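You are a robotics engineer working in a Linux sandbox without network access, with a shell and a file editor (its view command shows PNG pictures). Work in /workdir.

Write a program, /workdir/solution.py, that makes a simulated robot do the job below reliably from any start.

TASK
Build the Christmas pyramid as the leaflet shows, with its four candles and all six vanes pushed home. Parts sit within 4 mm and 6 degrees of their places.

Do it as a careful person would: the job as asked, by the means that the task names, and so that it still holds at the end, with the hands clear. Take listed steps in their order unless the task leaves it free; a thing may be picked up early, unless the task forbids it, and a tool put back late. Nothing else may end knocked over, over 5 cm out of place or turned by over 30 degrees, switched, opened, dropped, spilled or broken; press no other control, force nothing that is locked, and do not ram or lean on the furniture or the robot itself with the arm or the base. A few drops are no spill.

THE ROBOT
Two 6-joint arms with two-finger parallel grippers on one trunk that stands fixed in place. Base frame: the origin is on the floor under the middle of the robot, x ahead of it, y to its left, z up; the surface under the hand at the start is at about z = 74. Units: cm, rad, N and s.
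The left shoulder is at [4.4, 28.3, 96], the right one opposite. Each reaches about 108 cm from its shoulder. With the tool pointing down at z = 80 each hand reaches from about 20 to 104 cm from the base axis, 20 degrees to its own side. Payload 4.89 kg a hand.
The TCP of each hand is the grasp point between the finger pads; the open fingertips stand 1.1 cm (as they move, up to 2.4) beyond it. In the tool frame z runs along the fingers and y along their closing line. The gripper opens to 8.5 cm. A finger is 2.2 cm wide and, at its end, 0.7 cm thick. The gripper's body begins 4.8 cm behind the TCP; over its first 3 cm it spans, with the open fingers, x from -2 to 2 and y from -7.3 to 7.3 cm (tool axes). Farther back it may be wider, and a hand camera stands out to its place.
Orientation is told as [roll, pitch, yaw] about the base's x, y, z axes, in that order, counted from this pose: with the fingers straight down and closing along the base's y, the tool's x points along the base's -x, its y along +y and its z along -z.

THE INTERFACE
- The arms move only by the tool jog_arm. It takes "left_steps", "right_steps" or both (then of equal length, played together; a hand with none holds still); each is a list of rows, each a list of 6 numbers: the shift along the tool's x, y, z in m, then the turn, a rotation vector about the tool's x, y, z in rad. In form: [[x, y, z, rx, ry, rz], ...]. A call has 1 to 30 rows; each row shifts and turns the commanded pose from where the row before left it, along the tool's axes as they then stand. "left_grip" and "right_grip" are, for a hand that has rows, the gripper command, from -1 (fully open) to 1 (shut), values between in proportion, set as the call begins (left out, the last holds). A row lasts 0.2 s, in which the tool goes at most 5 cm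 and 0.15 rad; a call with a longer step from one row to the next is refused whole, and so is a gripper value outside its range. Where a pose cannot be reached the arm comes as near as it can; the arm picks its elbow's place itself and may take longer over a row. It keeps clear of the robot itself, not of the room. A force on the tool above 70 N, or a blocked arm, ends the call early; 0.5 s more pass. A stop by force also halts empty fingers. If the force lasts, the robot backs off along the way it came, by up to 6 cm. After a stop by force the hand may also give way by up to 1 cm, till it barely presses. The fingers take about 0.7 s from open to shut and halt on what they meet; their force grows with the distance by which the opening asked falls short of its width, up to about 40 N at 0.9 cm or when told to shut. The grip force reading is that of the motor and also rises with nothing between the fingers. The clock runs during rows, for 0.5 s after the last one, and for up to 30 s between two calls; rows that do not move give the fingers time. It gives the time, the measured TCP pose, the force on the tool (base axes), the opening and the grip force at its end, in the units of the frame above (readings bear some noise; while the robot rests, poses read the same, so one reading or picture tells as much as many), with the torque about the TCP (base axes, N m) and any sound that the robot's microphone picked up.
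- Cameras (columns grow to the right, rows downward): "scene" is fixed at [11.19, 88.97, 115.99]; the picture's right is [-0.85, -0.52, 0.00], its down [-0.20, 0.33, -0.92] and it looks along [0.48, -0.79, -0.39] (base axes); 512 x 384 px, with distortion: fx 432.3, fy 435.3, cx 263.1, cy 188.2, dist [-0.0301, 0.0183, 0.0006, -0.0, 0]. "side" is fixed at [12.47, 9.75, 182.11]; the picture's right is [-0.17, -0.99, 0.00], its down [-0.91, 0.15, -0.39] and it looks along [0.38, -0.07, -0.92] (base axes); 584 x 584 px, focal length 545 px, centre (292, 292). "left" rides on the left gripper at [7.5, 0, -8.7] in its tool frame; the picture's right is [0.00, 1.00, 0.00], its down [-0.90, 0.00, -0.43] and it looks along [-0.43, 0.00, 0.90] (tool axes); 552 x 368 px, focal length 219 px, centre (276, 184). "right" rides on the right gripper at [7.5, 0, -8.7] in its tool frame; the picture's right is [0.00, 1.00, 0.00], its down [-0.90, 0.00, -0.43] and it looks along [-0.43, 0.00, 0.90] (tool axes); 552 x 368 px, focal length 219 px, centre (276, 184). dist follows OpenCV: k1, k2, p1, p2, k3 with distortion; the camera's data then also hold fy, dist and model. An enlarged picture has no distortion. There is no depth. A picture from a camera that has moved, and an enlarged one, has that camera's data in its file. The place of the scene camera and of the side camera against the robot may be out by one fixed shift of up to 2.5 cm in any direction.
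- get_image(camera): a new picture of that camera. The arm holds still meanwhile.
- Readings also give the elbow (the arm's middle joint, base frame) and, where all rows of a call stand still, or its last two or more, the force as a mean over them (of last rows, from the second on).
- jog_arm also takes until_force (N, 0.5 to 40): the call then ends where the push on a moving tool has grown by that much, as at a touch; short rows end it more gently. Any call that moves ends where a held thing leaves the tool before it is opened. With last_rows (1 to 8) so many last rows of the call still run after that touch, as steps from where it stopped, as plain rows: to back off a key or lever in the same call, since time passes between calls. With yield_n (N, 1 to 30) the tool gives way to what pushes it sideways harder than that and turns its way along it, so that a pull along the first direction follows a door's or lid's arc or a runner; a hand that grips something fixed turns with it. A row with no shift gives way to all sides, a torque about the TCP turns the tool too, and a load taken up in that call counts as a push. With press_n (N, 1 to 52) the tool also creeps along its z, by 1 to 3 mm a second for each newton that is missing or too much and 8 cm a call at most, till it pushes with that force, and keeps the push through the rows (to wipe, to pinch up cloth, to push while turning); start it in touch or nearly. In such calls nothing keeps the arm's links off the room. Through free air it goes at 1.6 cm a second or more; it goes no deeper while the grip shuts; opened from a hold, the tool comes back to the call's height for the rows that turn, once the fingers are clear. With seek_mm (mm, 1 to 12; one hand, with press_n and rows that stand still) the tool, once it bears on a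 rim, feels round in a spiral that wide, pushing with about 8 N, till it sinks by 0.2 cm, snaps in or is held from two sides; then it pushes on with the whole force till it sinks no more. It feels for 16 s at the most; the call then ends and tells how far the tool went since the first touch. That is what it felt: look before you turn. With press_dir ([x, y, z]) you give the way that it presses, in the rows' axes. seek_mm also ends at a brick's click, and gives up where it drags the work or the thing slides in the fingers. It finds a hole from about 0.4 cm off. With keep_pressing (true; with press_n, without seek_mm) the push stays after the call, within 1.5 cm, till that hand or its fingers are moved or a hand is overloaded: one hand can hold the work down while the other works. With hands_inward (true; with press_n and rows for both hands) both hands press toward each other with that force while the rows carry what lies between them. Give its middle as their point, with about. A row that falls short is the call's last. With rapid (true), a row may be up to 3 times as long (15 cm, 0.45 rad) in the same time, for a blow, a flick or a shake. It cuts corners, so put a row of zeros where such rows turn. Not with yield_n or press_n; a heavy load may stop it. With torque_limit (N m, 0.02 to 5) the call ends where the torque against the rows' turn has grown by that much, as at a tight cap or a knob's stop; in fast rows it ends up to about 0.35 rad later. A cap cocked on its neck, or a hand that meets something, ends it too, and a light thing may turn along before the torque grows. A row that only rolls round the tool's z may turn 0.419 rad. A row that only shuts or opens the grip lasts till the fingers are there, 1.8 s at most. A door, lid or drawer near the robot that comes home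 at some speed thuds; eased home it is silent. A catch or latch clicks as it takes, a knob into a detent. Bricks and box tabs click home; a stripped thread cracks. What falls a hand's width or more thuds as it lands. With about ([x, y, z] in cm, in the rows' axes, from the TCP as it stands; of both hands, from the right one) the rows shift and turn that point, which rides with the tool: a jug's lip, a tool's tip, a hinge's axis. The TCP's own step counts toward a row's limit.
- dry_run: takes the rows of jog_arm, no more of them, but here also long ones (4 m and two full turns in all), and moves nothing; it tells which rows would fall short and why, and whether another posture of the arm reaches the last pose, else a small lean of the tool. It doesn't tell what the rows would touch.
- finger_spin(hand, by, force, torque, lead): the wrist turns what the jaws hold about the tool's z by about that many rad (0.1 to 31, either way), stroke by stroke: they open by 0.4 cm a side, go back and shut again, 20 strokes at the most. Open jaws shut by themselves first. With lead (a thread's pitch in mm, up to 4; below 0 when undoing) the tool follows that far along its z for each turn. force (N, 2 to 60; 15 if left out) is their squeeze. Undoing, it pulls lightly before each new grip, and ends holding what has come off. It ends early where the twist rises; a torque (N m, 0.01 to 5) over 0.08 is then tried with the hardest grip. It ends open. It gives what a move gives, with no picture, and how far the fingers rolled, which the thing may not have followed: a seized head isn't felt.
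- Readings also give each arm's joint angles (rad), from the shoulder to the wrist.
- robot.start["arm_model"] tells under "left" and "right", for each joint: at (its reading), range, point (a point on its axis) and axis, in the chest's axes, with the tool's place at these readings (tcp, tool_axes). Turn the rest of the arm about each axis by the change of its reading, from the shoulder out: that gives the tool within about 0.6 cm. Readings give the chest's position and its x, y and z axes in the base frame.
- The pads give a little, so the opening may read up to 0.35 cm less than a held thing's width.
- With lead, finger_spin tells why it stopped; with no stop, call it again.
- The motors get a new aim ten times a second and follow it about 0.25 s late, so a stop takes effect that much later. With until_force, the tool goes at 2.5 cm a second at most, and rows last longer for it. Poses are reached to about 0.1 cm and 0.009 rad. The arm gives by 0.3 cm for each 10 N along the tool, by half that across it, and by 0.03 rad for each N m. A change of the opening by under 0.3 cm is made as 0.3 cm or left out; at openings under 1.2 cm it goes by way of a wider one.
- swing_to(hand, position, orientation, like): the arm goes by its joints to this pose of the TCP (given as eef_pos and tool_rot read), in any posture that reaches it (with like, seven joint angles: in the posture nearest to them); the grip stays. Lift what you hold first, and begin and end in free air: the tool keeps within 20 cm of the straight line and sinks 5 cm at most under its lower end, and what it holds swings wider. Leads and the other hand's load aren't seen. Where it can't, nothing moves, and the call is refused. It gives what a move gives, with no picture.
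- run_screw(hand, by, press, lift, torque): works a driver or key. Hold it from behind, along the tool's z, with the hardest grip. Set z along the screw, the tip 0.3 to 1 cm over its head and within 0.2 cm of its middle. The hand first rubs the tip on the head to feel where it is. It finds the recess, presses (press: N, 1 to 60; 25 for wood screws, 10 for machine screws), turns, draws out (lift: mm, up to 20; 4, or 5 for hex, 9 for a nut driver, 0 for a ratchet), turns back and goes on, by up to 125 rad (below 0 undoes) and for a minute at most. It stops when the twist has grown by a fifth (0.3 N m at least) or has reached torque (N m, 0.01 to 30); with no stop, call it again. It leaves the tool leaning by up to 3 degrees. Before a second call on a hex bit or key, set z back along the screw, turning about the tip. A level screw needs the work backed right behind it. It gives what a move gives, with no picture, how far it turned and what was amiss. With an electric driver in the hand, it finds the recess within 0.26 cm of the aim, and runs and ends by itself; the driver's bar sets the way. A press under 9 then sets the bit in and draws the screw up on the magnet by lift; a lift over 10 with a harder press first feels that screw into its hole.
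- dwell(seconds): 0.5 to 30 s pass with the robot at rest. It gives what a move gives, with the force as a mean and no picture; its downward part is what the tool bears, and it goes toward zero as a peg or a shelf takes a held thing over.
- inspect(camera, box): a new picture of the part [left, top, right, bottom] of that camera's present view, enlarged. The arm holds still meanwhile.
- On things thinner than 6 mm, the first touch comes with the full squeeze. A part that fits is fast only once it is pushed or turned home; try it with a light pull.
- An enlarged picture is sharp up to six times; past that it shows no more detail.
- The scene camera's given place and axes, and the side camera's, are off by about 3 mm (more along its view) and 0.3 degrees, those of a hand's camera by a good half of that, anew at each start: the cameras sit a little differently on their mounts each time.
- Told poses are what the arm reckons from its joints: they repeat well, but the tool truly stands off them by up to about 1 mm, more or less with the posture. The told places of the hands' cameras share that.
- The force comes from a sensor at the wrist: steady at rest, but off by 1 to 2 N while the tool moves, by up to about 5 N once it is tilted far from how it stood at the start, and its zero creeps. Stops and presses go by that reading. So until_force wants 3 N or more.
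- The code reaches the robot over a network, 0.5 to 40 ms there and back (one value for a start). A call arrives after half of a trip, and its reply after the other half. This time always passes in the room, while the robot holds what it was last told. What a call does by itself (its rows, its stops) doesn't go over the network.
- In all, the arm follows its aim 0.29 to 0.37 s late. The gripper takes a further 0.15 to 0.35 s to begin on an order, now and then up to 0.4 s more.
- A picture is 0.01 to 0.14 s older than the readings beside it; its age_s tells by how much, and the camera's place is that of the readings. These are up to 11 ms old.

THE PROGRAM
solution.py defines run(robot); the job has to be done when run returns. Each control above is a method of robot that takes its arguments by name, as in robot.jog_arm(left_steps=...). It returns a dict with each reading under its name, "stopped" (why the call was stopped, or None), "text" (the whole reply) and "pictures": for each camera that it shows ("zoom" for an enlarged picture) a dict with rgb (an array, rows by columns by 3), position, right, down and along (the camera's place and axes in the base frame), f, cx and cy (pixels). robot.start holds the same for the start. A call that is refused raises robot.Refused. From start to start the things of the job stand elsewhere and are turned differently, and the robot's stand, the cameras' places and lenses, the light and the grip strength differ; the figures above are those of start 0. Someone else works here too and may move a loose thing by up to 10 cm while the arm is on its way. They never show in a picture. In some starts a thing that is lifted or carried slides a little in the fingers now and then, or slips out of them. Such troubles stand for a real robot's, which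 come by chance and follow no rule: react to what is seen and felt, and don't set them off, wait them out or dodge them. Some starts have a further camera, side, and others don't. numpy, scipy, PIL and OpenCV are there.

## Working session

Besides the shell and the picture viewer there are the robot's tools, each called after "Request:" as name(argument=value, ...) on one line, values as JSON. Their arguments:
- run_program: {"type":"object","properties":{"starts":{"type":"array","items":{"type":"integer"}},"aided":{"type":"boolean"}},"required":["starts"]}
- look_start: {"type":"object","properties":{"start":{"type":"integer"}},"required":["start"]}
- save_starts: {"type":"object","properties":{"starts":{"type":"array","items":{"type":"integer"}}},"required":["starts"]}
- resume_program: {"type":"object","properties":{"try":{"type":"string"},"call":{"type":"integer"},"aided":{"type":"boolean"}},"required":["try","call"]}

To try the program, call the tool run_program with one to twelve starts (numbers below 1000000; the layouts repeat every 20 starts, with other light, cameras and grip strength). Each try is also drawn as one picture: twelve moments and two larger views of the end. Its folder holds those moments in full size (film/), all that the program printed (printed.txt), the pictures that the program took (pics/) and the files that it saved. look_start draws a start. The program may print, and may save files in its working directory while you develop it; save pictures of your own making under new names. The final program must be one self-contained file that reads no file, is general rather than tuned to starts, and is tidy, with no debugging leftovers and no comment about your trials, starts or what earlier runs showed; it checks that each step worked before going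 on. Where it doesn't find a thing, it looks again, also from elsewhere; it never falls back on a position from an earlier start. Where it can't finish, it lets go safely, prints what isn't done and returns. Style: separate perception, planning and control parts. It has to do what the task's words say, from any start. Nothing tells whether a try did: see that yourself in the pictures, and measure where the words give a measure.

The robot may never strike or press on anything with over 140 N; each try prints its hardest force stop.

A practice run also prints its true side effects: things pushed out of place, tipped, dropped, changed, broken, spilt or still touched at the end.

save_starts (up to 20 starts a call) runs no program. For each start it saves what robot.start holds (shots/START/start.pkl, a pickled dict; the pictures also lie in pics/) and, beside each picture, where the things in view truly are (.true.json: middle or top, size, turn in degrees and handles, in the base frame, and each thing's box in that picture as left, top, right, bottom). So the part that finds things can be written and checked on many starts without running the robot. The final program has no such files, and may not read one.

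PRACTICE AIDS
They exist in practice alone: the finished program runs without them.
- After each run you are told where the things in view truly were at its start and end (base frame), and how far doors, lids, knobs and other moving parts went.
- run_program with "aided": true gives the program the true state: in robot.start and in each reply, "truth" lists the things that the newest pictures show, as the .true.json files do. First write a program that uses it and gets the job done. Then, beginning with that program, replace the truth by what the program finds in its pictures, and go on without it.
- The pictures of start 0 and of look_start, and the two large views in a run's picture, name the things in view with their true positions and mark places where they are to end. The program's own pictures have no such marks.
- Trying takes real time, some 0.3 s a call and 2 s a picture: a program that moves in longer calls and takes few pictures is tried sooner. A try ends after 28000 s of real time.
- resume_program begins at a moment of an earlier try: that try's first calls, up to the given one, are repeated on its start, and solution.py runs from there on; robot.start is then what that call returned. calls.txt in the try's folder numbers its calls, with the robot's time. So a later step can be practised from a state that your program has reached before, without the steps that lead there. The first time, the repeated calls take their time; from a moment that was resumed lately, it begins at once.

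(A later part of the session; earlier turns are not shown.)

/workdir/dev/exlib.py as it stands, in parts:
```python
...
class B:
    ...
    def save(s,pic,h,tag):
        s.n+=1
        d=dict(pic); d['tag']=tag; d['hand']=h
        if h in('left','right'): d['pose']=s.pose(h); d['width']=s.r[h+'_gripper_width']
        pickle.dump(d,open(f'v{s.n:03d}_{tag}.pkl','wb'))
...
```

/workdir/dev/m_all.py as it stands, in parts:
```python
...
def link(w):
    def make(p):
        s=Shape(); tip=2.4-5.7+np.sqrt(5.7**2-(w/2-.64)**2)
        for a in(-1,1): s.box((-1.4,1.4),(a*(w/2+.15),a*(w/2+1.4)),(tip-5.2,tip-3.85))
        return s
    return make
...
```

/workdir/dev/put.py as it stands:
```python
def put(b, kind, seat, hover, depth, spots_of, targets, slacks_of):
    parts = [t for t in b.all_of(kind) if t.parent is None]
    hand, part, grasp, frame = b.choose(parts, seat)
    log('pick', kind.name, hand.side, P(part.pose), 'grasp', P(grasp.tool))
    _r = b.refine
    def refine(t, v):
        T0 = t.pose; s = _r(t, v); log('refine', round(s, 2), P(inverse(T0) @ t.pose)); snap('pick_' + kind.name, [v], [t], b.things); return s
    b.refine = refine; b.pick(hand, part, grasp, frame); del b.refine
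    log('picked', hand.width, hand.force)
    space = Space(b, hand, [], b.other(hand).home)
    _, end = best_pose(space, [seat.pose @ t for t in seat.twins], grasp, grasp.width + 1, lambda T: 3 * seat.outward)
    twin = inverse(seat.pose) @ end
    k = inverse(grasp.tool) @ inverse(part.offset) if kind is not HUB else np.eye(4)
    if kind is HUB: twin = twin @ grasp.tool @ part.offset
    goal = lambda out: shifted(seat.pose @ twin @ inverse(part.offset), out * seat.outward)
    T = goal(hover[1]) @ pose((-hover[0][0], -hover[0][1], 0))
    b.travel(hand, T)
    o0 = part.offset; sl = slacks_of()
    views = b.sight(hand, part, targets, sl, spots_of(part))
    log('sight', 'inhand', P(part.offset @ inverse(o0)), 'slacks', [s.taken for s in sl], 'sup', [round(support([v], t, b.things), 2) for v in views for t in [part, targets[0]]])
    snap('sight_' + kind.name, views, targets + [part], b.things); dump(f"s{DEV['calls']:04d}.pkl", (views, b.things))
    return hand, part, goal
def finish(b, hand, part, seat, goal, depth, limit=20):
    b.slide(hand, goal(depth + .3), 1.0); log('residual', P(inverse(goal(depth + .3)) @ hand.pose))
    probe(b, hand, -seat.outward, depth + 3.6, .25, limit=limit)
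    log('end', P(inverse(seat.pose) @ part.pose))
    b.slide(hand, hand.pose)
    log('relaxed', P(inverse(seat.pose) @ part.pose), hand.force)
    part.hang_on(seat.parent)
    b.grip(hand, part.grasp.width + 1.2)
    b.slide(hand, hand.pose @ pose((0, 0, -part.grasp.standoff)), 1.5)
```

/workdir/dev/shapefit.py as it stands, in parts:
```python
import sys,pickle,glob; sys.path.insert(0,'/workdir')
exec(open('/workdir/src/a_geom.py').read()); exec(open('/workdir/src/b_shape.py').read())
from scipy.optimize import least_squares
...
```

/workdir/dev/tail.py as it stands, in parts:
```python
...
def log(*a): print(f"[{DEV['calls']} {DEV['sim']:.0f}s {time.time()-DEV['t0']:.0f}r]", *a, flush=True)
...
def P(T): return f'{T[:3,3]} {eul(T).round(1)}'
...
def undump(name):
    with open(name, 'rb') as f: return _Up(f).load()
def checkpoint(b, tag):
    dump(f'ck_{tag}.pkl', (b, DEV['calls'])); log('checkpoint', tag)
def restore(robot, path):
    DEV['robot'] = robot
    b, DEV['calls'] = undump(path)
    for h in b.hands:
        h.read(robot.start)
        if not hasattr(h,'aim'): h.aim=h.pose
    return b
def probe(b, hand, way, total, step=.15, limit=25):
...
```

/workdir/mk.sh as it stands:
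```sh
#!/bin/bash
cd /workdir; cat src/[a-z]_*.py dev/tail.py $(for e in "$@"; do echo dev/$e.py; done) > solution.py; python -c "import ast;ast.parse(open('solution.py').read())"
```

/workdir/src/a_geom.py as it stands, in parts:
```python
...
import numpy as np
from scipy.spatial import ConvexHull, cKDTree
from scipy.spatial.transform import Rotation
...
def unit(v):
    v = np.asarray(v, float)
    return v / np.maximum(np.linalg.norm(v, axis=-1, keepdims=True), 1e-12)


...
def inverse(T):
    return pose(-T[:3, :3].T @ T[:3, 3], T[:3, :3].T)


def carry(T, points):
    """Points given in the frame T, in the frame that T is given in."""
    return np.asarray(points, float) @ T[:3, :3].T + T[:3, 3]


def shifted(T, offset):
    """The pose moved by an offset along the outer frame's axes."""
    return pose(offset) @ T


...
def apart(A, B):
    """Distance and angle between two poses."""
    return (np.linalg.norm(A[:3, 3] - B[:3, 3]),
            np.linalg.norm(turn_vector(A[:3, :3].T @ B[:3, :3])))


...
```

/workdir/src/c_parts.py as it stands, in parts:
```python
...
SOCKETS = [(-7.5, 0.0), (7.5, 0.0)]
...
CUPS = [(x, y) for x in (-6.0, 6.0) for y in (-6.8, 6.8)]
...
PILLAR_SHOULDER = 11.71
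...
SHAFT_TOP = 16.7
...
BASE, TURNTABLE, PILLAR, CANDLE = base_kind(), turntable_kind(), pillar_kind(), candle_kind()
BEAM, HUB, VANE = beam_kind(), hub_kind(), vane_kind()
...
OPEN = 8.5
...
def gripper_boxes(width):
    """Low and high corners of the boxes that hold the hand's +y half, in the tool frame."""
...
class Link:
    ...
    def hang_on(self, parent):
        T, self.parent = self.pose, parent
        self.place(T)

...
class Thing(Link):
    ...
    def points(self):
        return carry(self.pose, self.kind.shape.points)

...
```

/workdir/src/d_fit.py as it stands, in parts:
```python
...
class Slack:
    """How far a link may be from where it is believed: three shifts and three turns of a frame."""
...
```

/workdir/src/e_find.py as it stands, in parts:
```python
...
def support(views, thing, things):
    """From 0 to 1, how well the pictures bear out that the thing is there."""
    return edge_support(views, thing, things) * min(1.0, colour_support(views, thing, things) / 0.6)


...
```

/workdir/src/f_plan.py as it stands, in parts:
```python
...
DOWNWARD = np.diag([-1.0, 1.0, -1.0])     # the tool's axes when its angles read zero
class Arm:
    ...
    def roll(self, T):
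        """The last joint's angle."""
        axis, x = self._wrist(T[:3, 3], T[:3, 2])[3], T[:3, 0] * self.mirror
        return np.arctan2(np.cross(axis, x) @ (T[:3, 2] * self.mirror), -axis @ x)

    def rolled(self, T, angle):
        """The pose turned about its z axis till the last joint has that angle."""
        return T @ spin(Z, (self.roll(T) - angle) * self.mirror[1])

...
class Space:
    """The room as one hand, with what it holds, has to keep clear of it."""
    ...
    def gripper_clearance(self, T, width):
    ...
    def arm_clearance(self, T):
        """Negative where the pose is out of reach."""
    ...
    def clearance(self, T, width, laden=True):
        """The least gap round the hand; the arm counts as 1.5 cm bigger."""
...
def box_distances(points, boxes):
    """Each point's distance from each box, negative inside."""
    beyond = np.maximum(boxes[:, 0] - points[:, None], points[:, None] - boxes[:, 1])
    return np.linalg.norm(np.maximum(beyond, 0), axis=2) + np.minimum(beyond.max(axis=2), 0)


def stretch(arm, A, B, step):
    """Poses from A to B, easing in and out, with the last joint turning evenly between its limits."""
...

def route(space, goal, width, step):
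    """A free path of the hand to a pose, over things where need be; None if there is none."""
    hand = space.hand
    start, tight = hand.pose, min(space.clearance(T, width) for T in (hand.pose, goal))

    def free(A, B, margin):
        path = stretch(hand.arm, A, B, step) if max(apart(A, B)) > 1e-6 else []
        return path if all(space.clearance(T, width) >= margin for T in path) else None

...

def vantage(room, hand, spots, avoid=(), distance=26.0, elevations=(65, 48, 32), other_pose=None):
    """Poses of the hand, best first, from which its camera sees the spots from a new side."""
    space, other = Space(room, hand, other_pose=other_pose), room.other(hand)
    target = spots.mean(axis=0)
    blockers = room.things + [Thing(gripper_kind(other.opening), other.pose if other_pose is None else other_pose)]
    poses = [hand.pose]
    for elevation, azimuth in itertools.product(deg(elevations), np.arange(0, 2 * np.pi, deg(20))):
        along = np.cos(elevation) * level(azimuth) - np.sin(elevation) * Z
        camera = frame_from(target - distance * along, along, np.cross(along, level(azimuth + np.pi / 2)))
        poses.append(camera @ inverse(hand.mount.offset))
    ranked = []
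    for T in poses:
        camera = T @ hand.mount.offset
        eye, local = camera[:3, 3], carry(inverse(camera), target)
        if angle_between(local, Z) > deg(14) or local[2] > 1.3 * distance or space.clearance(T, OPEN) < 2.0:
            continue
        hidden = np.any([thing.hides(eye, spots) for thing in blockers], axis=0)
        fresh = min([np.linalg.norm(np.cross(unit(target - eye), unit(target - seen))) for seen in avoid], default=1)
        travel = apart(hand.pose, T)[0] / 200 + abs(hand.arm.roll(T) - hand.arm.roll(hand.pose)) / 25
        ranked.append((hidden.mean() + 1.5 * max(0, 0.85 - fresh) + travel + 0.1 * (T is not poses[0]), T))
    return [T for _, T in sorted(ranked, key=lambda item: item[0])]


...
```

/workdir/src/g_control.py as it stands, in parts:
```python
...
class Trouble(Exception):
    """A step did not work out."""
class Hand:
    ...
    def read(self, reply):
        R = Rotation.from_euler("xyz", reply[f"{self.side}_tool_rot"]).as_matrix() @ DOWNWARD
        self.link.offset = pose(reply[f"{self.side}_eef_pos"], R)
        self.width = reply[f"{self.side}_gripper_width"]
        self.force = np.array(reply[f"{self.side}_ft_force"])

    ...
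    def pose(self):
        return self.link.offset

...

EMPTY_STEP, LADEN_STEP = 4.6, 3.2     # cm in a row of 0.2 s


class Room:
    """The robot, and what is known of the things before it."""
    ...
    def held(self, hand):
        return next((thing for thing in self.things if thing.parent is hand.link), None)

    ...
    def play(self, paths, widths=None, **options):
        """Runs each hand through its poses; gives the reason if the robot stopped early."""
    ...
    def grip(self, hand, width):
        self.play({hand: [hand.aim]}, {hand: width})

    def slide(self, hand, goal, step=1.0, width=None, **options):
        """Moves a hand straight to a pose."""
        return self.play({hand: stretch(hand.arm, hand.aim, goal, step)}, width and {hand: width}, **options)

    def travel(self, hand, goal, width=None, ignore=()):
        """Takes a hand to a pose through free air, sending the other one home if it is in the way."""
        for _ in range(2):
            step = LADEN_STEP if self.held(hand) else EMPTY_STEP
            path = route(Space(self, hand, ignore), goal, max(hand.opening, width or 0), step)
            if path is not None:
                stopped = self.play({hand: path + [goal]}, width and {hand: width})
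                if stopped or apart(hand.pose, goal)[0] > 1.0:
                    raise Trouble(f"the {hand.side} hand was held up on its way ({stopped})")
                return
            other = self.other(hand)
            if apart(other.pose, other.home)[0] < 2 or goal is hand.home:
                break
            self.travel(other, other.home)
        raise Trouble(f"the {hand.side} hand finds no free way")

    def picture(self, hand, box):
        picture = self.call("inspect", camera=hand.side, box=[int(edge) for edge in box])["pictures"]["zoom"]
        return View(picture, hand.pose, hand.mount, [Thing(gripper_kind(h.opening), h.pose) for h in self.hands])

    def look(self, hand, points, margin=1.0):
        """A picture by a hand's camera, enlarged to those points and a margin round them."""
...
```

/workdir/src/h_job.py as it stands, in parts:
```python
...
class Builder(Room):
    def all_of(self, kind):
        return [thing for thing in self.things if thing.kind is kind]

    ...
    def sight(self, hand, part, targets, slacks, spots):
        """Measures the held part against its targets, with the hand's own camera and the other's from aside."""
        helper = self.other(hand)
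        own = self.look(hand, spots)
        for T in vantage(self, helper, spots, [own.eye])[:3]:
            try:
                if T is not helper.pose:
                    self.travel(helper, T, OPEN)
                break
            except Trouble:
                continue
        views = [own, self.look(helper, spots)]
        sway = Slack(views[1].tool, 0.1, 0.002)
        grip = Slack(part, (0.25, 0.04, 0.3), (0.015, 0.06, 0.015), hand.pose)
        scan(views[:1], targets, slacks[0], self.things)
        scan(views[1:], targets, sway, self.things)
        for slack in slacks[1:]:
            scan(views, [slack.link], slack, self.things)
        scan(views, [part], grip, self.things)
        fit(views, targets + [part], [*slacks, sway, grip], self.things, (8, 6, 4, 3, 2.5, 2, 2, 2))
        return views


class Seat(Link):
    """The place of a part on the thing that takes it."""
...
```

View /workdir/runs/013_start0/film.png

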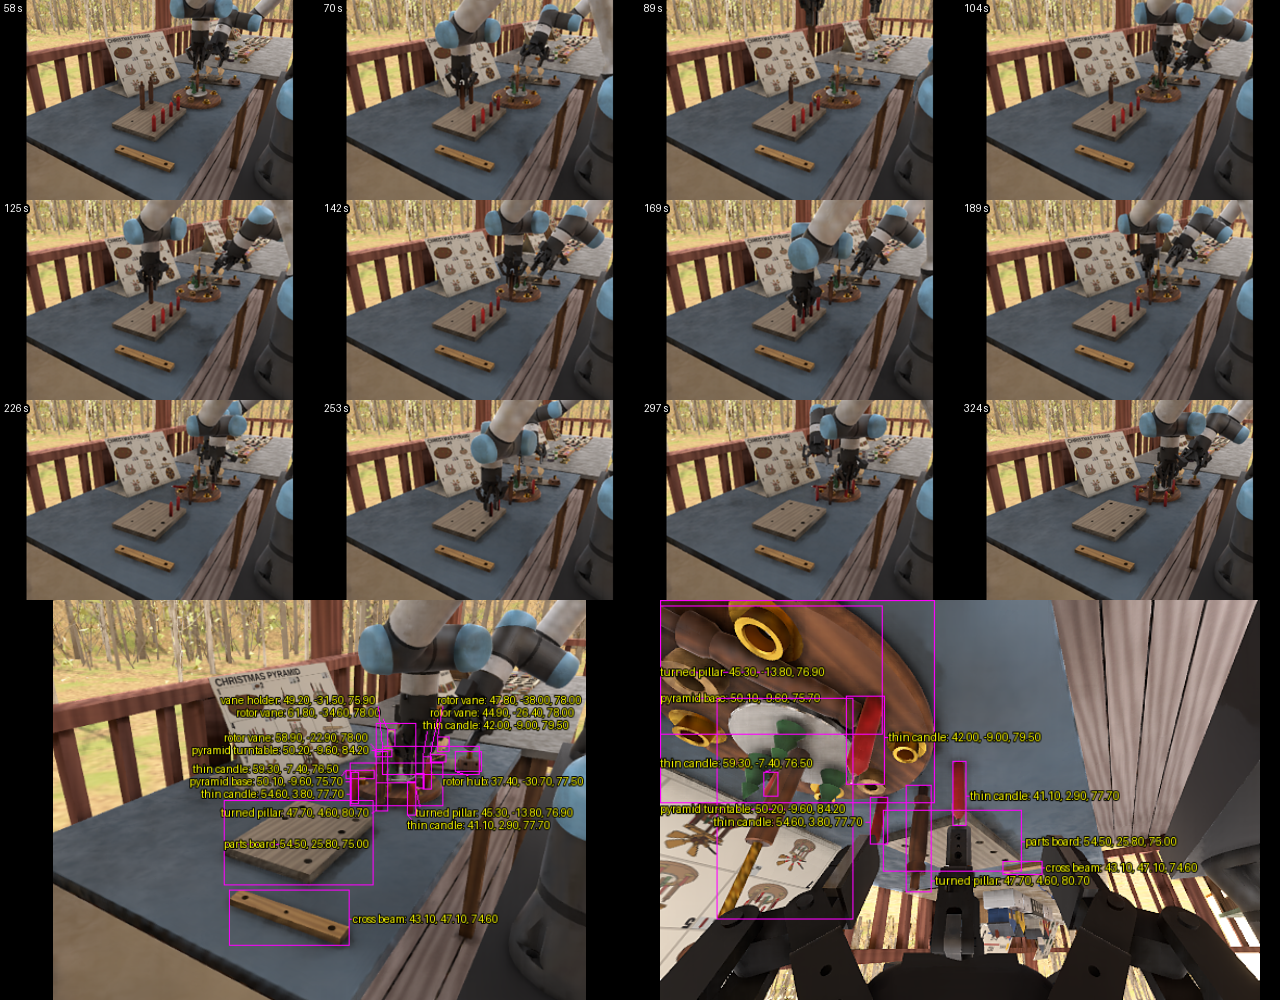

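```bash
cd /workdir; python - <<'E'
s=open('src/g_control.py').read()
a=s.index('    def slide(self'); b=s.index('    def picture(self')
s=s[:a]+'''    def slide(self, hand, goal, step=1.0, width=None, **options):
        """Moves a hand a short way straight to a pose."""
        if apart(hand.pose, goal)[0] > LONGEST_SLIDE:
            raise Trouble(f"the {hand.side} hand is not where it should be")
        return self.play({hand: stretch(hand.arm, hand.aim, goal, step)}, width and {hand: width}, **options)

    def try_travel(self, hand, goal, width=None, ignore=()):
        """Takes a hand to a pose through free air; tells whether there is a way."""
        step = LADEN_STEP if self.held(hand) else EMPTY_STEP
        path = route(Space(self, hand, ignore), goal, max(hand.opening, width or 0), step)
        if path is None:
            return False
        stopped = self.play({hand: path + [goal]}, width and {hand: width})
        if stopped or apart(hand.pose, goal)[0] > 1.0:
            raise Trouble(f"the {hand.side} hand was held up on its way")
        return True

    def travel(self, hand, goal, width=None, ignore=()):
        """The same, sending the other hand home if it is in the way."""
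        other = self.other(hand)
        if not (self.try_travel(hand, goal, width, ignore)
                or self.try_travel(other, other.home) and self.try_travel(hand, goal, width, ignore)):
            raise Trouble(f"the {hand.side} hand finds no free way")

'''+s[b:]
s=s.replace('''# cm in a row of 0.2 s
''','''# cm in a row of 0.2 s
LONGEST_SLIDE = 16.0
''')
open('src/g_control.py','w').write(s)
s=open('src/h_job.py').read()
a=s.index('        for T in vantage('); b=s.index('        views = [own,')
s=s[:a]+'''        if not any(T is helper.pose or self.try_travel(helper, T, OPEN)
                   for T in vantage(self, helper, spots, [own.eye])[:8]):
            raise Trouble("the other hand finds no place to look from")
'''+s[b:]
open('src/h_job.py','w').write(s)
s=open('dev/put.py').read()
s=s.replace("round(support([v], t, b.things), 2)","round(float(support([v], t, b.things)), 2)")
s=s.replace("    return hand, part, goal","    assert support(views, part, b.things) > .4\n    return hand, part, goal")
s=s.replace("log('residual', P(inverse(goal(depth + .3)) @ hand.pose))","assert apart(goal(depth + .3), hand.pose)[0] < .4")
open('dev/put.py','w').write(s)
s=open('dev/tail.py').read()
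s+='''_try = Room.try_travel
def _dtry(self, hand, goal, *a, **k):
    r = _try(self, hand, goal, *a, **k)
    if not r: log('  [no way]', hand.side, P(hand.pose), '->', P(goal))
    return r
Room.try_travel = _dtry
'''
open('dev/tail.py','w').write(s)
E
./mk.sh put e1
```

```text
(no output)
```

Request:
resume_program(try="011_start0", call=42)

```text
start 0: the program ran to its end; ended at 315 s after 200 calls; force stops 0; side effects: none; picture: runs/014_start0/film.png
truly, at the start (base frame, cm): pyramid base middle [47.8, -2.6, 75.7], turned -86.0 degrees; pyramid turntable middle [66.8, 38.4, 82.2], turned 115.0 degrees; turned pillar middle [60.8, 22.9, 81.3], turned -179.0 degrees; turned pillar middle [61.0, 16.4, 81.3], turned -179.0 degrees; thin candle middle [47.5, 34.6, 78.3], turned -179.0 degrees; thin candle middle [47.7, 28.4, 78.3], turned -179.0 degrees; thin candle middle [47.8, 22.2, 78.3], turned -179.0 degrees; thin candle middle [48.0, 16.0, 78.3], turned -179.0 degrees; cross beam middle [43.1, 47.1, 74.6], turned 3.0 degrees; rotor hub middle [37.4, -30.7, 77.5], turned 148.0 degrees; rotor vane middle [44.9, -26.4, 78.0], turned 104.0 degrees; rotor vane middle [51.9, -24.6, 78.0], turned 104.0 degrees; rotor vane middle [58.9, -22.9, 78.0], turned 104.0 degrees; rotor vane middle [47.8, -38.0, 78.0], turned -76.0 degrees; rotor vane middle [54.8, -36.3, 78.0], turned -76.0 degrees; rotor vane middle [61.8, -34.6, 78.0], turned -76.0 degrees
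truly, at the end (base frame, cm): pyramid base middle [48.0, -2.7, 75.7], turned -86.0 degrees; pyramid turntable middle [48.0, -2.6, 84.2], turned 71.0 degrees; turned pillar middle [48.5, -10.2, 82.5], turned -72.0 degrees; turned pillar middle [47.5, 4.9, 82.5], turned 139.0 degrees; thin candle middle [41.6, -9.1, 79.5], turned 125.0 degrees; thin candle middle [55.1, -8.2, 79.5], turned 168.0 degrees; thin candle middle [54.4, 3.8, 79.5], turned 167.0 degrees; thin candle middle [40.8, 2.9, 79.5], turned -173.0 degrees; cross beam middle [43.1, 47.1, 74.6], turned 3.0 degrees; rotor hub middle [37.4, -30.7, 77.5], turned 148.0 degrees; rotor vane middle [44.9, -26.4, 78.0], turned 104.0 degrees; rotor vane middle [58.9, -22.9, 78.0], turned 104.0 degrees; rotor vane middle [47.8, -38.0, 78.0], turned -76.0 degrees; rotor vane middle [61.8, -34.6, 78.0], turned -76.0 degrees; parts board middle [54.5, 25.8, 75.0], turned -89.0 degrees; vane holder middle [49.2, -31.5, 75.9], turned -76.0 degrees
7 -105.2] [ 1.1 -0.1  1.5]
[143 196s 176r] pick candle left [47.336 34.526 74.418] [-0.1  0.7 -0.5] grasp [0.  0.  6.1] [180.   0. 180.]
[145 199s 180r] refine 0.98 [-0.001  0.046  0.24 ] [ 0.   0.2 -0.2]
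[149 206s 186r] picked 1.4 [-0.1  0.8  0.3]
[153 215s 197r] sight inhand [0.016 0.058 0.105] [ 0.6 -2.  -0. ] slacks [array([-0.008, -0.047,  0.052, -0.003, -0.002,  0.002])] sup [0.99, 0.84, 0.98, 0.65]
[173 232s 221r] probe 0.24:0.3/0.4 0.53:0.6/0.5 0.80:0.5/0.5 1.02:0.7/0.7 1.33:0.2/0.8 1.53:0.5/0.6 1.68:2.9/1.0 1.68:7.9/1.5 1.68:14.6/3.4 1.68:19.5/4.7 1.70:25.8/5.4 1.71:30.8/4.8 1.82:32.9/6.0 2.40:26.7/3.4 2.40:32.2/4.0 2.80:27.6/2.9 2.81:32.8/4.0 3.32:28.0/2.4 3.33:33.0/4.1
[173 232s 221r] end [-0.165 -0.172 -1.798] [  -0.2   -0.5 -135.2]
[174 233s 222r] relaxed [-0.142 -0.163 -1.788] [  -0.4   -0.3 -135.3] [-2.3 -0.9  1.9]
[176 236s 225r] pick candle left [47.498 22.149 74.575] [-0.6  1.9 -2.5] grasp [0.  0.  6.1] [180.   0. 180.]
[178 240s 229r] refine 0.99 [0.063 0.231 0.055] [ 1.5 -0.6  2.8]
[182 248s 235r] picked 1.4 [ 0.2  0.2 -0.3]
[186 255s 246r] sight inhand [0.037 0.065 0.165] [ 0.7 -1.2 -0. ] slacks [array([-0.053, -0.004, -0.011, -0.003,  0.005,  0.001])] sup [0.96, 0.9, 0.98, 0.73]
[206 272s 270r] probe 0.23:0.2/0.3 0.43:-0.0/1.0 0.72:0.6/0.9 0.93:0.5/0.5 1.26:0.3/0.4 1.46:0.5/0.7 1.58:2.9/0.2 1.58:10.2/1.8 1.58:15.0/2.8 1.58:21.8/4.7 1.59:26.4/6.4 1.63:32.2/7.2 1.81:33.8/6.0 1.98:34.3/5.7 2.20:34.8/5.8 2.72:28.2/2.5 2.73:34.5/6.1 3.17:27.5/1.7 3.17:34.5/2.6
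[206 272s 270r] end [-0.165 -0.294 -1.745] [   0.1   -0.4 -135.1]
[207 273s 272r] relaxed [-0.169 -0.299 -1.735] [   0.    -0.5 -135.1] [-2.8 -0.3  1.4]
[209 276s 276r] pick candle left [47.747 16.008 74.573] [-0.2  1.1  2.4] grasp [0.  0.  6.1] [180.   0. 180.]
[211 279s 279r] refine 0.99 [0.054 0.062 0.106] [ 0.6 -0.3 -1.4]
[215 286s 285r] picked 1.4 [0.  0.4 0.1]
[219 295s 295r] sight inhand [-0.022  0.027  0.147] [ 0.7 -0.6 -0. ] slacks [array([-0.039,  0.011,  0.121,  0.001,  0.005, -0.008])] sup [0.92, 0.71, 0.98, 0.66]
[239 311s 319r] probe 0.31:-0.4/0.8 0.51:0.5/0.5 0.78:0.4/0.4 0.98:0.1/0.1 1.32:0.6/0.3 1.51:0.3/0.4 1.68:2.6/0.3 1.68:7.9/1.2 1.68:15.6/3.3 1.68:20.7/4.7 1.69:28.1/4.2 1.78:32.1/5.0 1.96:33.5/5.2 2.32:28.7/1.5 2.33:34.3/2.7 3.03:25.7/0.3 3.03:32.7/2.3 3.36:29.6/2.3 3.46:32.6/3.3
[239 311s 319r] end [-0.104 -0.213 -1.933] [   0.1   -0.4 -105.1]
[240 312s 320r] relaxed [-0.053 -0.207 -1.932] [   0.1   -0.4 -105.1] [0.3 0.2 0.2]
[242 315s 323r] checkpoint candles
```

```bash
cd /workdir; d=$(ls -d runs/* | tail -1); echo $d; head -24 $d/printed.txt | cut -c1-330
```

```text
runs/014_start0
[42 0s 1r] pick pillar left [60.628 22.912 74.447] [-0.   0.2  1.8] grasp [0.  0.  9.2] [180.   0. 180.]
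[44 64s 5r] refine 0.88 [-0.003  0.18   0.188] [ 0.3 -0.1 -0. ]
[48 72s 12r] picked 2.08 [-0.4 -0.2 -0.2]
[48 72s 13r]   [no way] left [60.67 23.02 86.37] [179.7  -0.1 136.7] -> [ 48.379 -10.007  87.868] [ 179.9   -0.  -116.1]
[52 83s 28r]   [no way] right [ 42.03 -33.01 112.98] [-180.    -0.1 -179.8] -> [38.152 -6.279 89.128] [179.8  32.6 159.9]
[55 91s 37r] sight inhand [-0.126 -0.01   0.059] [ 0.1  0.2 -0. ] slacks [array([-0.066, -0.04 , -0.016, -0.004,  0.003, -0.002])] sup [0.88, 0.75, 0.89, 0.6]
[74 108s 62r] probe 0.19:-0.2/0.4 0.51:0.4/0.9 0.71:0.3/0.8 0.92:0.2/0.2 1.24:0.7/0.0 1.46:0.2/0.9 1.78:0.1/0.2 1.78:4.8/0.2 1.78:8.9/1.3 1.79:15.5/2.9 1.79:19.3/1.6 1.77:25.9/3.0 1.88:29.5/4.3 2.24:28.4/4.0 2.36:30.2/4.7 2.36:35.7/5.9 2.37:39.9/6.8 2.38:46.3/9.0
[74 108s 62r] end [-0.058 -0.087 -0.555] [  0.   -0.1 -30.1]
[75 109s 64r] relaxed [-0.073 -0.084 -0.555] [ -0.1  -0.  -30.1] [0.  0.  1.3]
[77 112s 68r] pick pillar left [60.887 16.462 74.425] [ 0.1 -0.1 -0.8] grasp [0.  0.  9.2] [180.   0. 180.]
[79 117s 73r] refine 0.93 [-0.015  0.043  0.279] [ 0.  -0.1 -0.1]
[83 125s 81r] picked 2.08 [ 0.1  0.2 -0.2]
[87 130s 89r] sight inhand [-0.026 -0.003  0.146] [ 0.2 -0.6 -0. ] slacks [array([0.029, 0.054, 0.084, 0.001, 0.004, 0.003])] sup [0.92, 0.89, 0.93, 0.59]
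[106 146s 114r] probe 0.27:-0.4/0.2 0.52:-0.5/0.3 0.75:-0.2/0.3 0.97:-0.3/0.5 1.30:-0.3/0.4 1.51:-0.7/0.6 1.70:-0.5/0.1 1.78:5.1/1.2 1.78:9.3/2.2 1.78:16.3/3.2 1.78:20.9/2.8 1.82:27.4/3.9 2.00:27.6/3.2 2.25:28.9/3.2 2.53:28.7/3.3 2.55:38.2/6.0 2.56:41.7/6.7 2.57:48.6/7.8
[106 146s 114r] end [-0.214 -0.159 -0.666] [   0.    -0.7 -150.1]
[107 147s 116r] relaxed [-0.183 -0.153 -0.665] [  -0.2   -0.8 -150.1] [ 0.2 -0.5  0.7]
[109 150s 120r] checkpoint pillars
[109 150s 121r] pick candle left [47.446 28.288 74.754] [-0.9  1.2  2.2] grasp [0. 0. 7.] [180.   0. 180.]
[111 155s 125r] refine 0.98 [ 0.038  0.107 -0.043] [ 0.9 -0.6  0. ]
[115 161s 131r] picked 1.36 [ 0.1 -0.1 -0.1]
[115 161s 132r]   [no way] left [47.62 28.46 84.35] [ 179.8   -0.4 -177.6] -> [55.001 -8.009 85.395] [-179.7    0.2  168.9]
[120 175s 148r] sight inhand [-0.028  0.049  0.242] [ 0.6 -0.6 -0. ] slacks [array([-0.001, -0.032, -0.096,  0.003, -0.003, -0.002])] sup [0.96, 0.95, 0.99, 0.63]
[140 192s 171r] probe 0.31:-0.0/0.5 0.53:0.1/0.6 0.72:0.5/0.4 1.04:0.2/0.3 1.24:0.2/0.5 1.55:-0.1/0.6 1.70:2.4/0.5 1.70:7.1/1.2 1.70:13.4/2.7 1.70:16.9/2.7 1.70:22.9/3.2 1.71:27.0/4.3 1.82:29.1/3.5 2.06:30.1/1.9 2.30:31.8/4.2 2.45:32.5/3.0 2.72:33.8/2.9 2.91:34.4/2.8 3.14:35.4/3.0
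[140 192s 171r] end [-0.115 -0.184 -1.609] [  -0.1   -0.7 -105.2]
```

```bash
cd /workdir; cat > dev/e4.py <<'E'
def run(robot):
    b = restore(robot, '/workdir/runs/014_start0/ck_candles.pkl')
    base, = b.all_of(BASE); tt, = b.all_of(TURNTABLE); L, R = b.hands
    for t in b.things:
        if t.parent is base:
            log(t.kind.name, P(t.offset))
            xy = min(SOCKETS + CUPS + [(0, 0)], key=lambda at: np.linalg.norm(t.offset[:2, 3] - at))
            t.offset = pose((*xy, 1.85))
    c = min(b.all_of(CANDLE), key=lambda t: np.linalg.norm(t.middle - L.pose[:3, 3]))
    T = L.pose.copy(); T[:3, 3] = carry(c.pose, (0, 0, 6.1))
    b.slide(L, T, .6, until_force=6); b.grip(L, 0); log('w', L.width)
    probe(b, L, Z, 1.0, .2, limit=12); probe(b, L, -Z, 1.6, .2, limit=12); b.slide(L, L.pose); b.grip(L, 2.8)
    b.slide(L, L.pose @ pose((0, 0, -5)), 1.5)
    bs = lambda: [Slack(base, (.15, .15, .1), (.002, .002, .01)), Slack(tt, (.05, .05, .05), (.015, .015, 0))]
    seat = Seat(BEAM, pose((0, 0, 1.85 + PILLAR_SHOULDER + .6)), base)
    pillars = b.all_of(PILLAR)
    hand, beam, goal = put(b, BEAM, seat, ((0, 3.5), 6.5), 5, lambda p: np.vstack([carry(base.pose, [(x, 0, z) for x in (-7.5, 0, 7.5) for z in (14, 15.3)] + [(0, 0, 18.5)]), carry(p.pose, [(-9.5, 0, 0), (9.5, 0, 0)])]), [base, tt] + pillars, bs)
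    lean = carry(tt.pose, (0, 0, SHAFT_TOP)) - carry(base.pose, (0, 0, SHAFT_TOP + 1.85)); log('lean', lean)
    b.slide(hand, shifted(goal(5.6), lean), 1.0)
    probe(b, hand, -Z, 2.6, .3, limit=5)
    b.slide(hand, goal(2.3), .3, until_force=5)
    probe(b, hand, -Z, 3.2, .3, limit=8)
    log('end', P(inverse(seat.pose) @ beam.pose)); b.slide(hand, hand.pose)
    beam.hang_on(base); b.grip(hand, 4.2); b.slide(hand, hand.pose @ pose((0, 0, -8)), 1.5)
    checkpoint(b, 'beam')
    seat = Seat(HUB, pose((0, 0, 1.85 + SHAFT_TOP - 2)), base)
    hand, hub, goal = put(b, HUB, seat, ((0, 5.5), 3.2), 2, lambda p: np.vstack([carry(base.pose, [(x, 0, 14.8) for x in (-3, 0, 3)] + [(0, 0, 18.5)]), p.points[::20]]), [base, tt, beam] + pillars, bs)
    b.slide(hand, goal(2.5), 1.0)
    probe(b, hand, -Z, 4.5, .25, limit=12)
    log('end', P(inverse(seat.pose) @ hub.pose)); b.slide(hand, hand.pose)
    hub.hang_on(base); b.grip(hand, 3.2); b.slide(hand, hand.pose @ pose((0, 0, -5)), 1.5)
    checkpoint(b, 'hub')
E
./mk.sh put e4
```

```text
(no output)
```

Request:
resume_program(try="014_start0", call=242)

```text
start 0: the program crashed; ended at 352 s after 27 calls; force stops 0; side effects: py beam is still touched; picture: runs/015_start0/film.png
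truly, at the start (base frame, cm): pyramid base middle [47.8, -2.6, 75.7], turned -86.0 degrees; pyramid turntable middle [66.8, 38.4, 82.2], turned 115.0 degrees; turned pillar middle [60.8, 22.9, 81.3], turned -179.0 degrees; turned pillar middle [61.0, 16.4, 81.3], turned -179.0 degrees; thin candle middle [47.5, 34.6, 78.3], turned -179.0 degrees; thin candle middle [47.7, 28.4, 78.3], turned -179.0 degrees; thin candle middle [47.8, 22.2, 78.3], turned -179.0 degrees; thin candle middle [48.0, 16.0, 78.3], turned -179.0 degrees; cross beam middle [43.1, 47.1, 74.6], turned 3.0 degrees; rotor hub middle [37.4, -30.7, 77.5], turned 148.0 degrees; rotor vane middle [44.9, -26.4, 78.0], turned 104.0 degrees; rotor vane middle [51.9, -24.6, 78.0], turned 104.0 degrees; rotor vane middle [58.9, -22.9, 78.0], turned 104.0 degrees; rotor vane middle [47.8, -38.0, 78.0], turned -76.0 degrees; rotor vane middle [54.8, -36.3, 78.0], turned -76.0 degrees; rotor vane middle [61.8, -34.6, 78.0], turned -76.0 degrees
truly, at the end (base frame, cm): pyramid base middle [48.0, -2.6, 75.7], turned -86.0 degrees; pyramid turntable middle [48.0, -2.6, 84.2], turned 71.0 degrees; turned pillar middle [48.5, -10.1, 82.5], turned -72.0 degrees; turned pillar middle [47.5, 4.9, 82.5], turned 139.0 degrees; thin candle middle [41.6, -9.1, 79.5], turned 125.0 degrees; thin candle middle [55.1, -8.2, 79.5], turned 168.0 degrees; thin candle middle [54.4, 3.8, 79.5], turned 167.0 degrees; thin candle middle [40.8, 2.9, 79.5], turned -173.0 degrees; cross beam middle [44.4, -2.8, 94.8], turned -86.0 degrees; rotor hub middle [37.4, -30.7, 77.5], turned 148.0 degrees; rotor vane middle [44.9, -26.4, 78.0], turned 104.0 degrees; rotor vane middle [51.9, -24.6, 78.0], turned 104.0 degrees;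 rotor vane middle [58.9, -22.9, 78.0], turned 104.0 degrees; rotor vane middle [47.8, -38.0, 78.0], turned -76.0 degrees; rotor vane middle [54.8, -36.3, 78.0], turned -76.0 degrees; rotor vane middle [61.8, -34.6, 78.0], turned -76.0 degrees
47 6.593 0.068] [   0.1   -0.4 -105.1]
[242 0s 268r] candle [ 5.831 -7.099  0.265] [   0.    -0.5 -135.1]
[242 0s 268r] pillar [ 7.317 -0.153  1.135] [  -0.2   -0.8 -150.1]
[242 0s 268r] pillar [-7.573 -0.084  1.245] [ -0.1  -0.  -30.1]
[244 319s 272r] w 1.4
[249 323s 278r] probe 0.17:0.6/1.4 0.38:0.3/1.3 0.57:1.0/1.5 0.80:0.4/1.6 1.00:0.5/1.8
[257 329s 288r] probe 0.18:0.3/0.6 0.35:0.4/0.7 0.55:0.5/1.1 0.75:0.3/0.5 0.96:0.4/0.0 1.03:3.9/0.5 1.03:10.5/2.4 1.03:16.2/3.8
[260 333s 292r] pick beam left [42.948 47.039 74.766] [0.7 0.4 3. ] grasp [0.  0.  2.4] [180.   0. 180.]
[262 338s 296r] refine 0.99 [ 0.141  0.077 -0.177] [-0.3  0.   0.1]
[266 344s 303r] picked 2.8 [ 0.3  0.1 -0.4]
[269 352s 316r]   [no way] right [38.85 -7.85 88.67] [ 179.8   32.8 -100.2] -> [ 45.195 -13.213 100.811] [ 179.8   32.6 -100.1]
[269 352s 317r]   [no way] right [38.85 -7.85 88.67] [ 179.8   32.8 -100.2] -> [ 48.972 -13.218 100.811] [179.8  32.6 -80.1]
[269 352s 317r]   [no way] right [38.85 -7.85 88.67] [ 179.8   32.8 -100.2] -> [ 52.523 -11.93  100.811] [179.8  32.6 -60.1]
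[269 352s 317r]   [no way] right [38.85 -7.85 88.67] [ 179.8   32.8 -100.2] -> [ 55.419  -9.506 100.811] [179.8  32.6 -40.1]
[269 352s 317r]   [no way] right [38.85 -7.85 88.67] [ 179.8   32.8 -100.2] -> [ 57.312  -6.237 100.811] [179.8  32.6 -20.1]
[269 352s 317r]   [no way] right [38.85 -7.85 88.67] [ 179.8   32.8 -100.2] -> [ 57.972  -2.518 100.811] [179.8  32.6  -0.1]
Traceback (most recent call last):
  File "solution.py", line 1561, in run
    hand, beam, goal = put(b, BEAM, seat, ((0, 3.5), 6.5), 5, lambda p: np.vstack([carry(base.pose, [(x, 0, z) for x in (-7.5, 0, 7.5) for z in (14, 15.3)] + [(0, 0, 18.5)]), carry(p.pose, [(-9.5, 0, 0), (9.5, 0, 0)])]), [base, tt] + pillars, bs)
                       ~~~^^^^^^^^^^^^^^^^^^^^^^^^^^^^^^^^^^^^^^^^^^^^^^^^^^^^^^^^^^^^^^^^^^^^^^^^^^^^^^^^^^^^^^^^^^^^^^^^^^^^^^^^^^^^^^^^^^^^^^^^^^^^^^^^^^^^^^^^^^^^^^^^^^^^^^^^^^^^^^^^^^^^^^^^^^^^^^^^^^^^^^^^^^^^^^^^^^^^^^^^^^^^^^^^^^^^^^^^^^^^
  File "solution.py", line 1531, in put
    views = b.sight(hand, part, targets, sl, spots_of(part))
  File "solution.py", line 1411, in sight
    raise Trouble("the other hand finds no place to look from")
<run_path>.Trouble: the other hand finds no place to look from
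```

```bash
cd /workdir; d=$(ls -d runs/* | tail -1); echo $d; head -12 $d/printed.txt | cut -c1-330; ls $d
```

```text
runs/015_start0
[242 0s 268r] turntable [0.013 0.039 1.839] [  -0.    -0.2 -135.1]
[242 0s 268r] candle [-6.142  6.637  0.212] [  -0.4   -0.3 -135.3]
[242 0s 268r] candle [-6.082 -6.924  0.371] [  -0.1   -0.7 -105.2]
[242 0s 268r] candle [5.947 6.593 0.068] [   0.1   -0.4 -105.1]
[242 0s 268r] candle [ 5.831 -7.099  0.265] [   0.    -0.5 -135.1]
[242 0s 268r] pillar [ 7.317 -0.153  1.135] [  -0.2   -0.8 -150.1]
[242 0s 268r] pillar [-7.573 -0.084  1.245] [ -0.1  -0.  -30.1]
[244 319s 272r] w 1.4
[249 323s 278r] probe 0.17:0.6/1.4 0.38:0.3/1.3 0.57:1.0/1.5 0.80:0.4/1.6 1.00:0.5/1.8
[257 329s 288r] probe 0.18:0.3/0.6 0.35:0.4/0.7 0.55:0.5/1.1 0.75:0.3/0.5 0.96:0.4/0.0 1.03:3.9/0.5 1.03:10.5/2.4 1.03:16.2/3.8
[260 333s 292r] pick beam left [42.948 47.039 74.766] [0.7 0.4 3. ] grasp [0.  0.  2.4] [180.   0. 180.]
[262 338s 296r] refine 0.99 [ 0.141  0.077 -0.177] [-0.3  0.   0.1]
calls.txt
film
film.png
o0262_pick_beam.jpg
pics
printed.txt
solution.py
```

```bash
cd /workdir; python - <<'E'
s=open('src/f_plan.py').read()
a=s.index('def route('); b=s.index('def vantage(')
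s=s[:a]+'''def waypoints(hand, end):
    """Poses by which a hand may leave a pose, or come to it."""
    outward = unit((hand.home[:3, 3] - end[:3, 3]) * (1, 1, 0))
    backed = [end, end @ pose((0, 0, -9)), shifted(end, 9 * outward), shifted(end, 12 * hand.arm.mirror[1] * Y)]
    found = backed[1:] + [shifted(T, rise * Z) for T in backed for rise in (8, 18)]
    found += [shifted(end, rise * Z) for rise in (4, 13, 26, 36)]
    upright = pose(end[:3, 3] * (1, 1, 0) + hand.home[2, 3] * Z, DOWNWARD)
    return found + [hand.arm.rolled(T, hand.arm.roll(end)) for T in (upright, hand.home)]


def route(space, goal, width, step):
    """A free path of the hand to a pose; None if there is none.

    The path has to gain room as it gets away from its ends. It is the shortest one through
    the ends' waypoints, whose legs are only checked once they are wanted.
    """
    hand = space.hand
    ends = [(T[:3, 3], space.clearance(T, width)) for T in (hand.pose, goal)]
    if ends[1][1] < 0:
        return None

    def roomy(T, margin):
        need = min(margin, *(min(gap - 0.25, 0.6 * gap) + 0.04 * margin * max(0, np.linalg.norm(T[:3, 3] - place) - 4)
                             for place, gap in ends))
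        return space.clearance(T, width) >= need

    for margin in (2.4, 1.0):
        nodes = [hand.pose, goal] + [T for end in (hand.pose, goal) for T in waypoints(hand, end) if roomy(T, margin)]
        places, rolls = np.array([T[:3, 3] for T in nodes]), np.array([hand.arm.roll(T) for T in nodes])
        costs = np.hypot(np.linalg.norm(places[:, None] - places, axis=2), 20 * (rolls[:, None] - rolls)) + 6
        free = set()
        while len(free) < 60:
            before = dijkstra(costs, indices=0, return_predecessors=True)[1]
            chain = [1]
            while before[chain[0]] >= 0:
                chain.insert(0, before[chain[0]])
            if len(chain) == 1:
                break
            for i, j in itertools.pairwise(chain):
                if (i, j) not in free:
                    poses = stretch(hand.arm, nodes[i], nodes[j], 1.8)
                    if not all(roomy(T, margin) for first in (4, 0, 2, 6, 1, 3, 5, 7) for T in poses[first::8]):
                        costs[i, j] = costs[j, i] = np.inf
                        break
                    free.add((i, j))
            else:
                return [T for i, j in itertools.pairwise(chain) for T in stretch(hand.arm, nodes[i], nodes[j], step)]
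    return None


'''+s[b:]
open('src/f_plan.py','w').write(s)
s=open('src/a_geom.py').read()
s=s.replace("from scipy.spatial import","from scipy.sparse.csgraph import dijkstra\nfrom scipy.spatial import")
open('src/a_geom.py','w').write(s)
s=open('dev/tail.py').read()
s=s.replace('''    r = _try(self, hand, goal, *a, **k)
''','''    r = _try(self, hand, goal, *a, **k)
''')
s+='''_route = route
def route(*a):
    t = time.process_time(); r = _route(*a); t = time.process_time() - t
    if t > 2: log('  [slow route]', round(t, 1), r and len(r))
    return r
def guarded(f):
    import traceback
    def run(robot):
        try: f(robot)
        except Exception as e:
            log('EXC', repr(e), [(x.name, x.lineno) for x in traceback.extract_tb(e.__traceback__)][1:])
    return run
'''
open('dev/tail.py','w').write(s)
s=open('dev/e4.py').read()
a=s.index("    c = min("); b=s.index("    bs = lambda")
s=s[:a]+s[b:]
s=s.replace("def run(robot)","@guarded\ndef run(robot)").replace("            log(t.kind.name, P(t.offset))\n","")
open('dev/e4.py','w').write(s)
E
./mk.sh put e4
```

```text
(no output)
```

Request:
resume_program(try="014_start0", call=242)

```text
start 0: the program ran to its end; ended at 332 s after 10 calls; force stops 0; side effects: py beam is still touched; picture: runs/016_start0/film.png
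truly, at the start (base frame, cm): pyramid base middle [47.8, -2.6, 75.7], turned -86.0 degrees; pyramid turntable middle [66.8, 38.4, 82.2], turned 115.0 degrees; turned pillar middle [60.8, 22.9, 81.3], turned -179.0 degrees; turned pillar middle [61.0, 16.4, 81.3], turned -179.0 degrees; thin candle middle [47.5, 34.6, 78.3], turned -179.0 degrees; thin candle middle [47.7, 28.4, 78.3], turned -179.0 degrees; thin candle middle [47.8, 22.2, 78.3], turned -179.0 degrees; thin candle middle [48.0, 16.0, 78.3], turned -179.0 degrees; cross beam middle [43.1, 47.1, 74.6], turned 3.0 degrees; rotor hub middle [37.4, -30.7, 77.5], turned 148.0 degrees; rotor vane middle [44.9, -26.4, 78.0], turned 104.0 degrees; rotor vane middle [51.9, -24.6, 78.0], turned 104.0 degrees; rotor vane middle [58.9, -22.9, 78.0], turned 104.0 degrees; rotor vane middle [47.8, -38.0, 78.0], turned -76.0 degrees; rotor vane middle [54.8, -36.3, 78.0], turned -76.0 degrees; rotor vane middle [61.8, -34.6, 78.0], turned -76.0 degrees
truly, at the end (base frame, cm): pyramid base middle [48.0, -2.7, 75.7], turned -86.0 degrees; pyramid turntable middle [48.0, -2.6, 84.2], turned 71.0 degrees; turned pillar middle [48.5, -10.2, 82.5], turned -72.0 degrees; turned pillar middle [47.5, 4.9, 82.5], turned 139.0 degrees; thin candle middle [41.6, -9.1, 79.5], turned 125.0 degrees; thin candle middle [55.1, -8.2, 79.5], turned 168.0 degrees; thin candle middle [54.4, 3.8, 79.5], turned 167.0 degrees; thin candle middle [40.8, 2.9, 79.5], turned -173.0 degrees; cross beam middle [44.4, -3.0, 94.7], turned -85.0 degrees; rotor hub middle [37.4, -30.7, 77.5], turned 148.0 degrees; rotor vane middle [44.9, -26.4, 78.0], turned 104.0 degrees; rotor vane middle [51.9, -24.6, 78.0], turned 104.0 degrees;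 rotor vane middle [58.9, -22.9, 78.0], turned 104.0 degrees; rotor vane middle [47.8, -38.0, 78.0], turned -76.0 degrees; rotor vane middle [54.8, -36.3, 78.0], turned -76.0 degrees; rotor vane middle [61.8, -34.6, 78.0], turned -76.0 degrees
[242 0s 1r] pick beam left [42.948 47.039 74.766] [0.7 0.4 3. ] grasp [0.  0.  2.4] [180.   0. 180.]
[244 319s 4r] refine 0.99 [ 0.134  0.09  -0.19 ] [-0.3  0.   0. ]
[248 325s 10r] picked 2.8 [ 0.3  0.3 -0.4]
[252 332s 21r] sight inhand [0.48  0.013 0.132] [0.2 0.8 0.7] slacks [array([ 0.063, -0.08 , -0.168,  0.005, -0.008,  0.005]), array([ 0.022,  0.037,  0.008, -0.002, -0.005,  0.   ])] sup [0.9, 0.84, 0.02, 0.8]
[252 332s 21r] EXC AssertionError() [('run', 1580), ('put', 1558)]
```

```bash
cd /workdir; d=$(ls -d runs/* | tail -1); echo $d; head -8 $d/printed.txt | cut -c1-330; ls $d
```

```text
runs/016_start0
[242 0s 1r] pick beam left [42.948 47.039 74.766] [0.7 0.4 3. ] grasp [0.  0.  2.4] [180.   0. 180.]
[244 319s 4r] refine 0.99 [ 0.134  0.09  -0.19 ] [-0.3  0.   0. ]
[248 325s 10r] picked 2.8 [ 0.3  0.3 -0.4]
[252 332s 21r] sight inhand [0.48  0.013 0.132] [0.2 0.8 0.7] slacks [array([ 0.063, -0.08 , -0.168,  0.005, -0.008,  0.005]), array([ 0.022,  0.037,  0.008, -0.002, -0.005,  0.   ])] sup [0.9, 0.84, 0.02, 0.8]
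[252 332s 21r] EXC AssertionError() [('run', 1580), ('put', 1558)]
calls.txt
film
film.png
o0244_pick_beam.jpg
o0252_sight_beam.jpg
pics
printed.txt
s0252.pkl
solution.py
```

View /workdir/runs/016_start0/o0252_sight_beam.jpg

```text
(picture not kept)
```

```bash
cd /workdir; ls runs/016_start0/film; tail -10 runs/016_start0/calls.txt; python - <<'E'
from PIL import Image; import glob
fs=sorted(glob.glob('/workdir/runs/016_start0/film/*.png'))[-4:]
ims=[Image.open(f) for f in fs]; print(ims[0].size)
W,H=ims[0].size
M=Image.new('RGB',(1200,400))
for k,i in enumerate(ims): M.paste(i.crop((int(W*.5),int(H*.05),int(W*.5)+int(W*.36),int(H*.05)+int(W*.48))).resize((300,400),Image.LANCZOS),(300*k,0))
M.save('/workdir/tmp/a.png')
E
```

```text
00_314s.png
01_314s.png
02_314s.png
03_332s.png
04_332s.png
05_332s.png
06_332s.png
07_332s.png
08_332s.png
09_332s.png
10_332s.png
11_332s.png
243 318.8 s jog_arm
244 318.8 s inspect
245 319.9 s jog_arm
246 321.3 s jog_arm
247 323.3 s jog_arm
248 325.1 s jog_arm
249 330.0 s jog_arm
250 330.0 s inspect
251 331.8 s jog_arm
252 331.8 s inspect
(640, 400)
```

View /workdir/tmp/a.png

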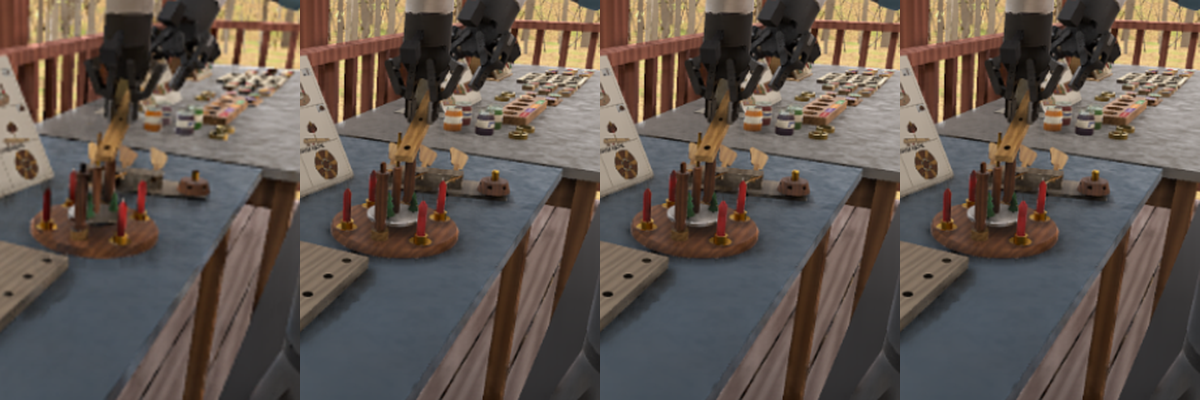

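```bash
cd /workdir; cat > tmp/c1.py <<'E'
exec(open('/workdir/dev/t.py').read())
b,_=undump('/workdir/runs/014_start0/ck_candles.pkl'); L,R=b.hands
views,things=undump('/workdir/runs/016_start0/s0252.pkl')
beam=[t for t in things if t.kind is BEAM][0]; bp=beam.pose
L.link.offset=views[0].tool.offset; L.width=2.8
b.things=[t for t in things if t.kind is not BEAM]+[Thing(BEAM,bp)]
sp=Space(b,R); A=R.pose; B=views[1].tool.offset
print(P(A),P(B))
for T in [A]+stretch(R.arm,A,B,1.8):
    loc=carry(inverse(T),carry(bp,BEAM.shape.points)); loc[:,1]=abs(loc[:,1])
    print(T[:3,3],round(sp.arm_clearance(T),2),round(sp.gripper_clearance(T,OPEN),2),round(box_distances(loc,gripper_boxes(OPEN)).min(),2))
E
python tmp/c1.py
```

```text
[38.83 -7.8  88.73] [-179.9   32.5  -99.9] [ 41.745 -11.745 100.774] [ 180.    32.7 -120. ]
[38.83 -7.8  88.73] 4.0 -1.47 -1.47
[39.012 -8.047 89.483] 4.0 -1.33 -1.33
[39.377 -8.54  90.988] 4.0 -1.01 -1.01
[39.741 -9.033 92.494] 4.0 -0.66 -0.66
[40.105 -9.526 93.999] 4.0 -0.64 -0.64
[ 40.47  -10.019  95.505] 4.0 -0.26 -0.26
[ 40.834 -10.513  97.011] 4.0 0.78 0.78
[ 41.198 -11.006  98.516] 4.0 1.67 2.4
[ 41.563 -11.499 100.022] 4.0 1.96 4.01
[ 41.745 -11.745 100.774] 4.0 1.91 4.82
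```

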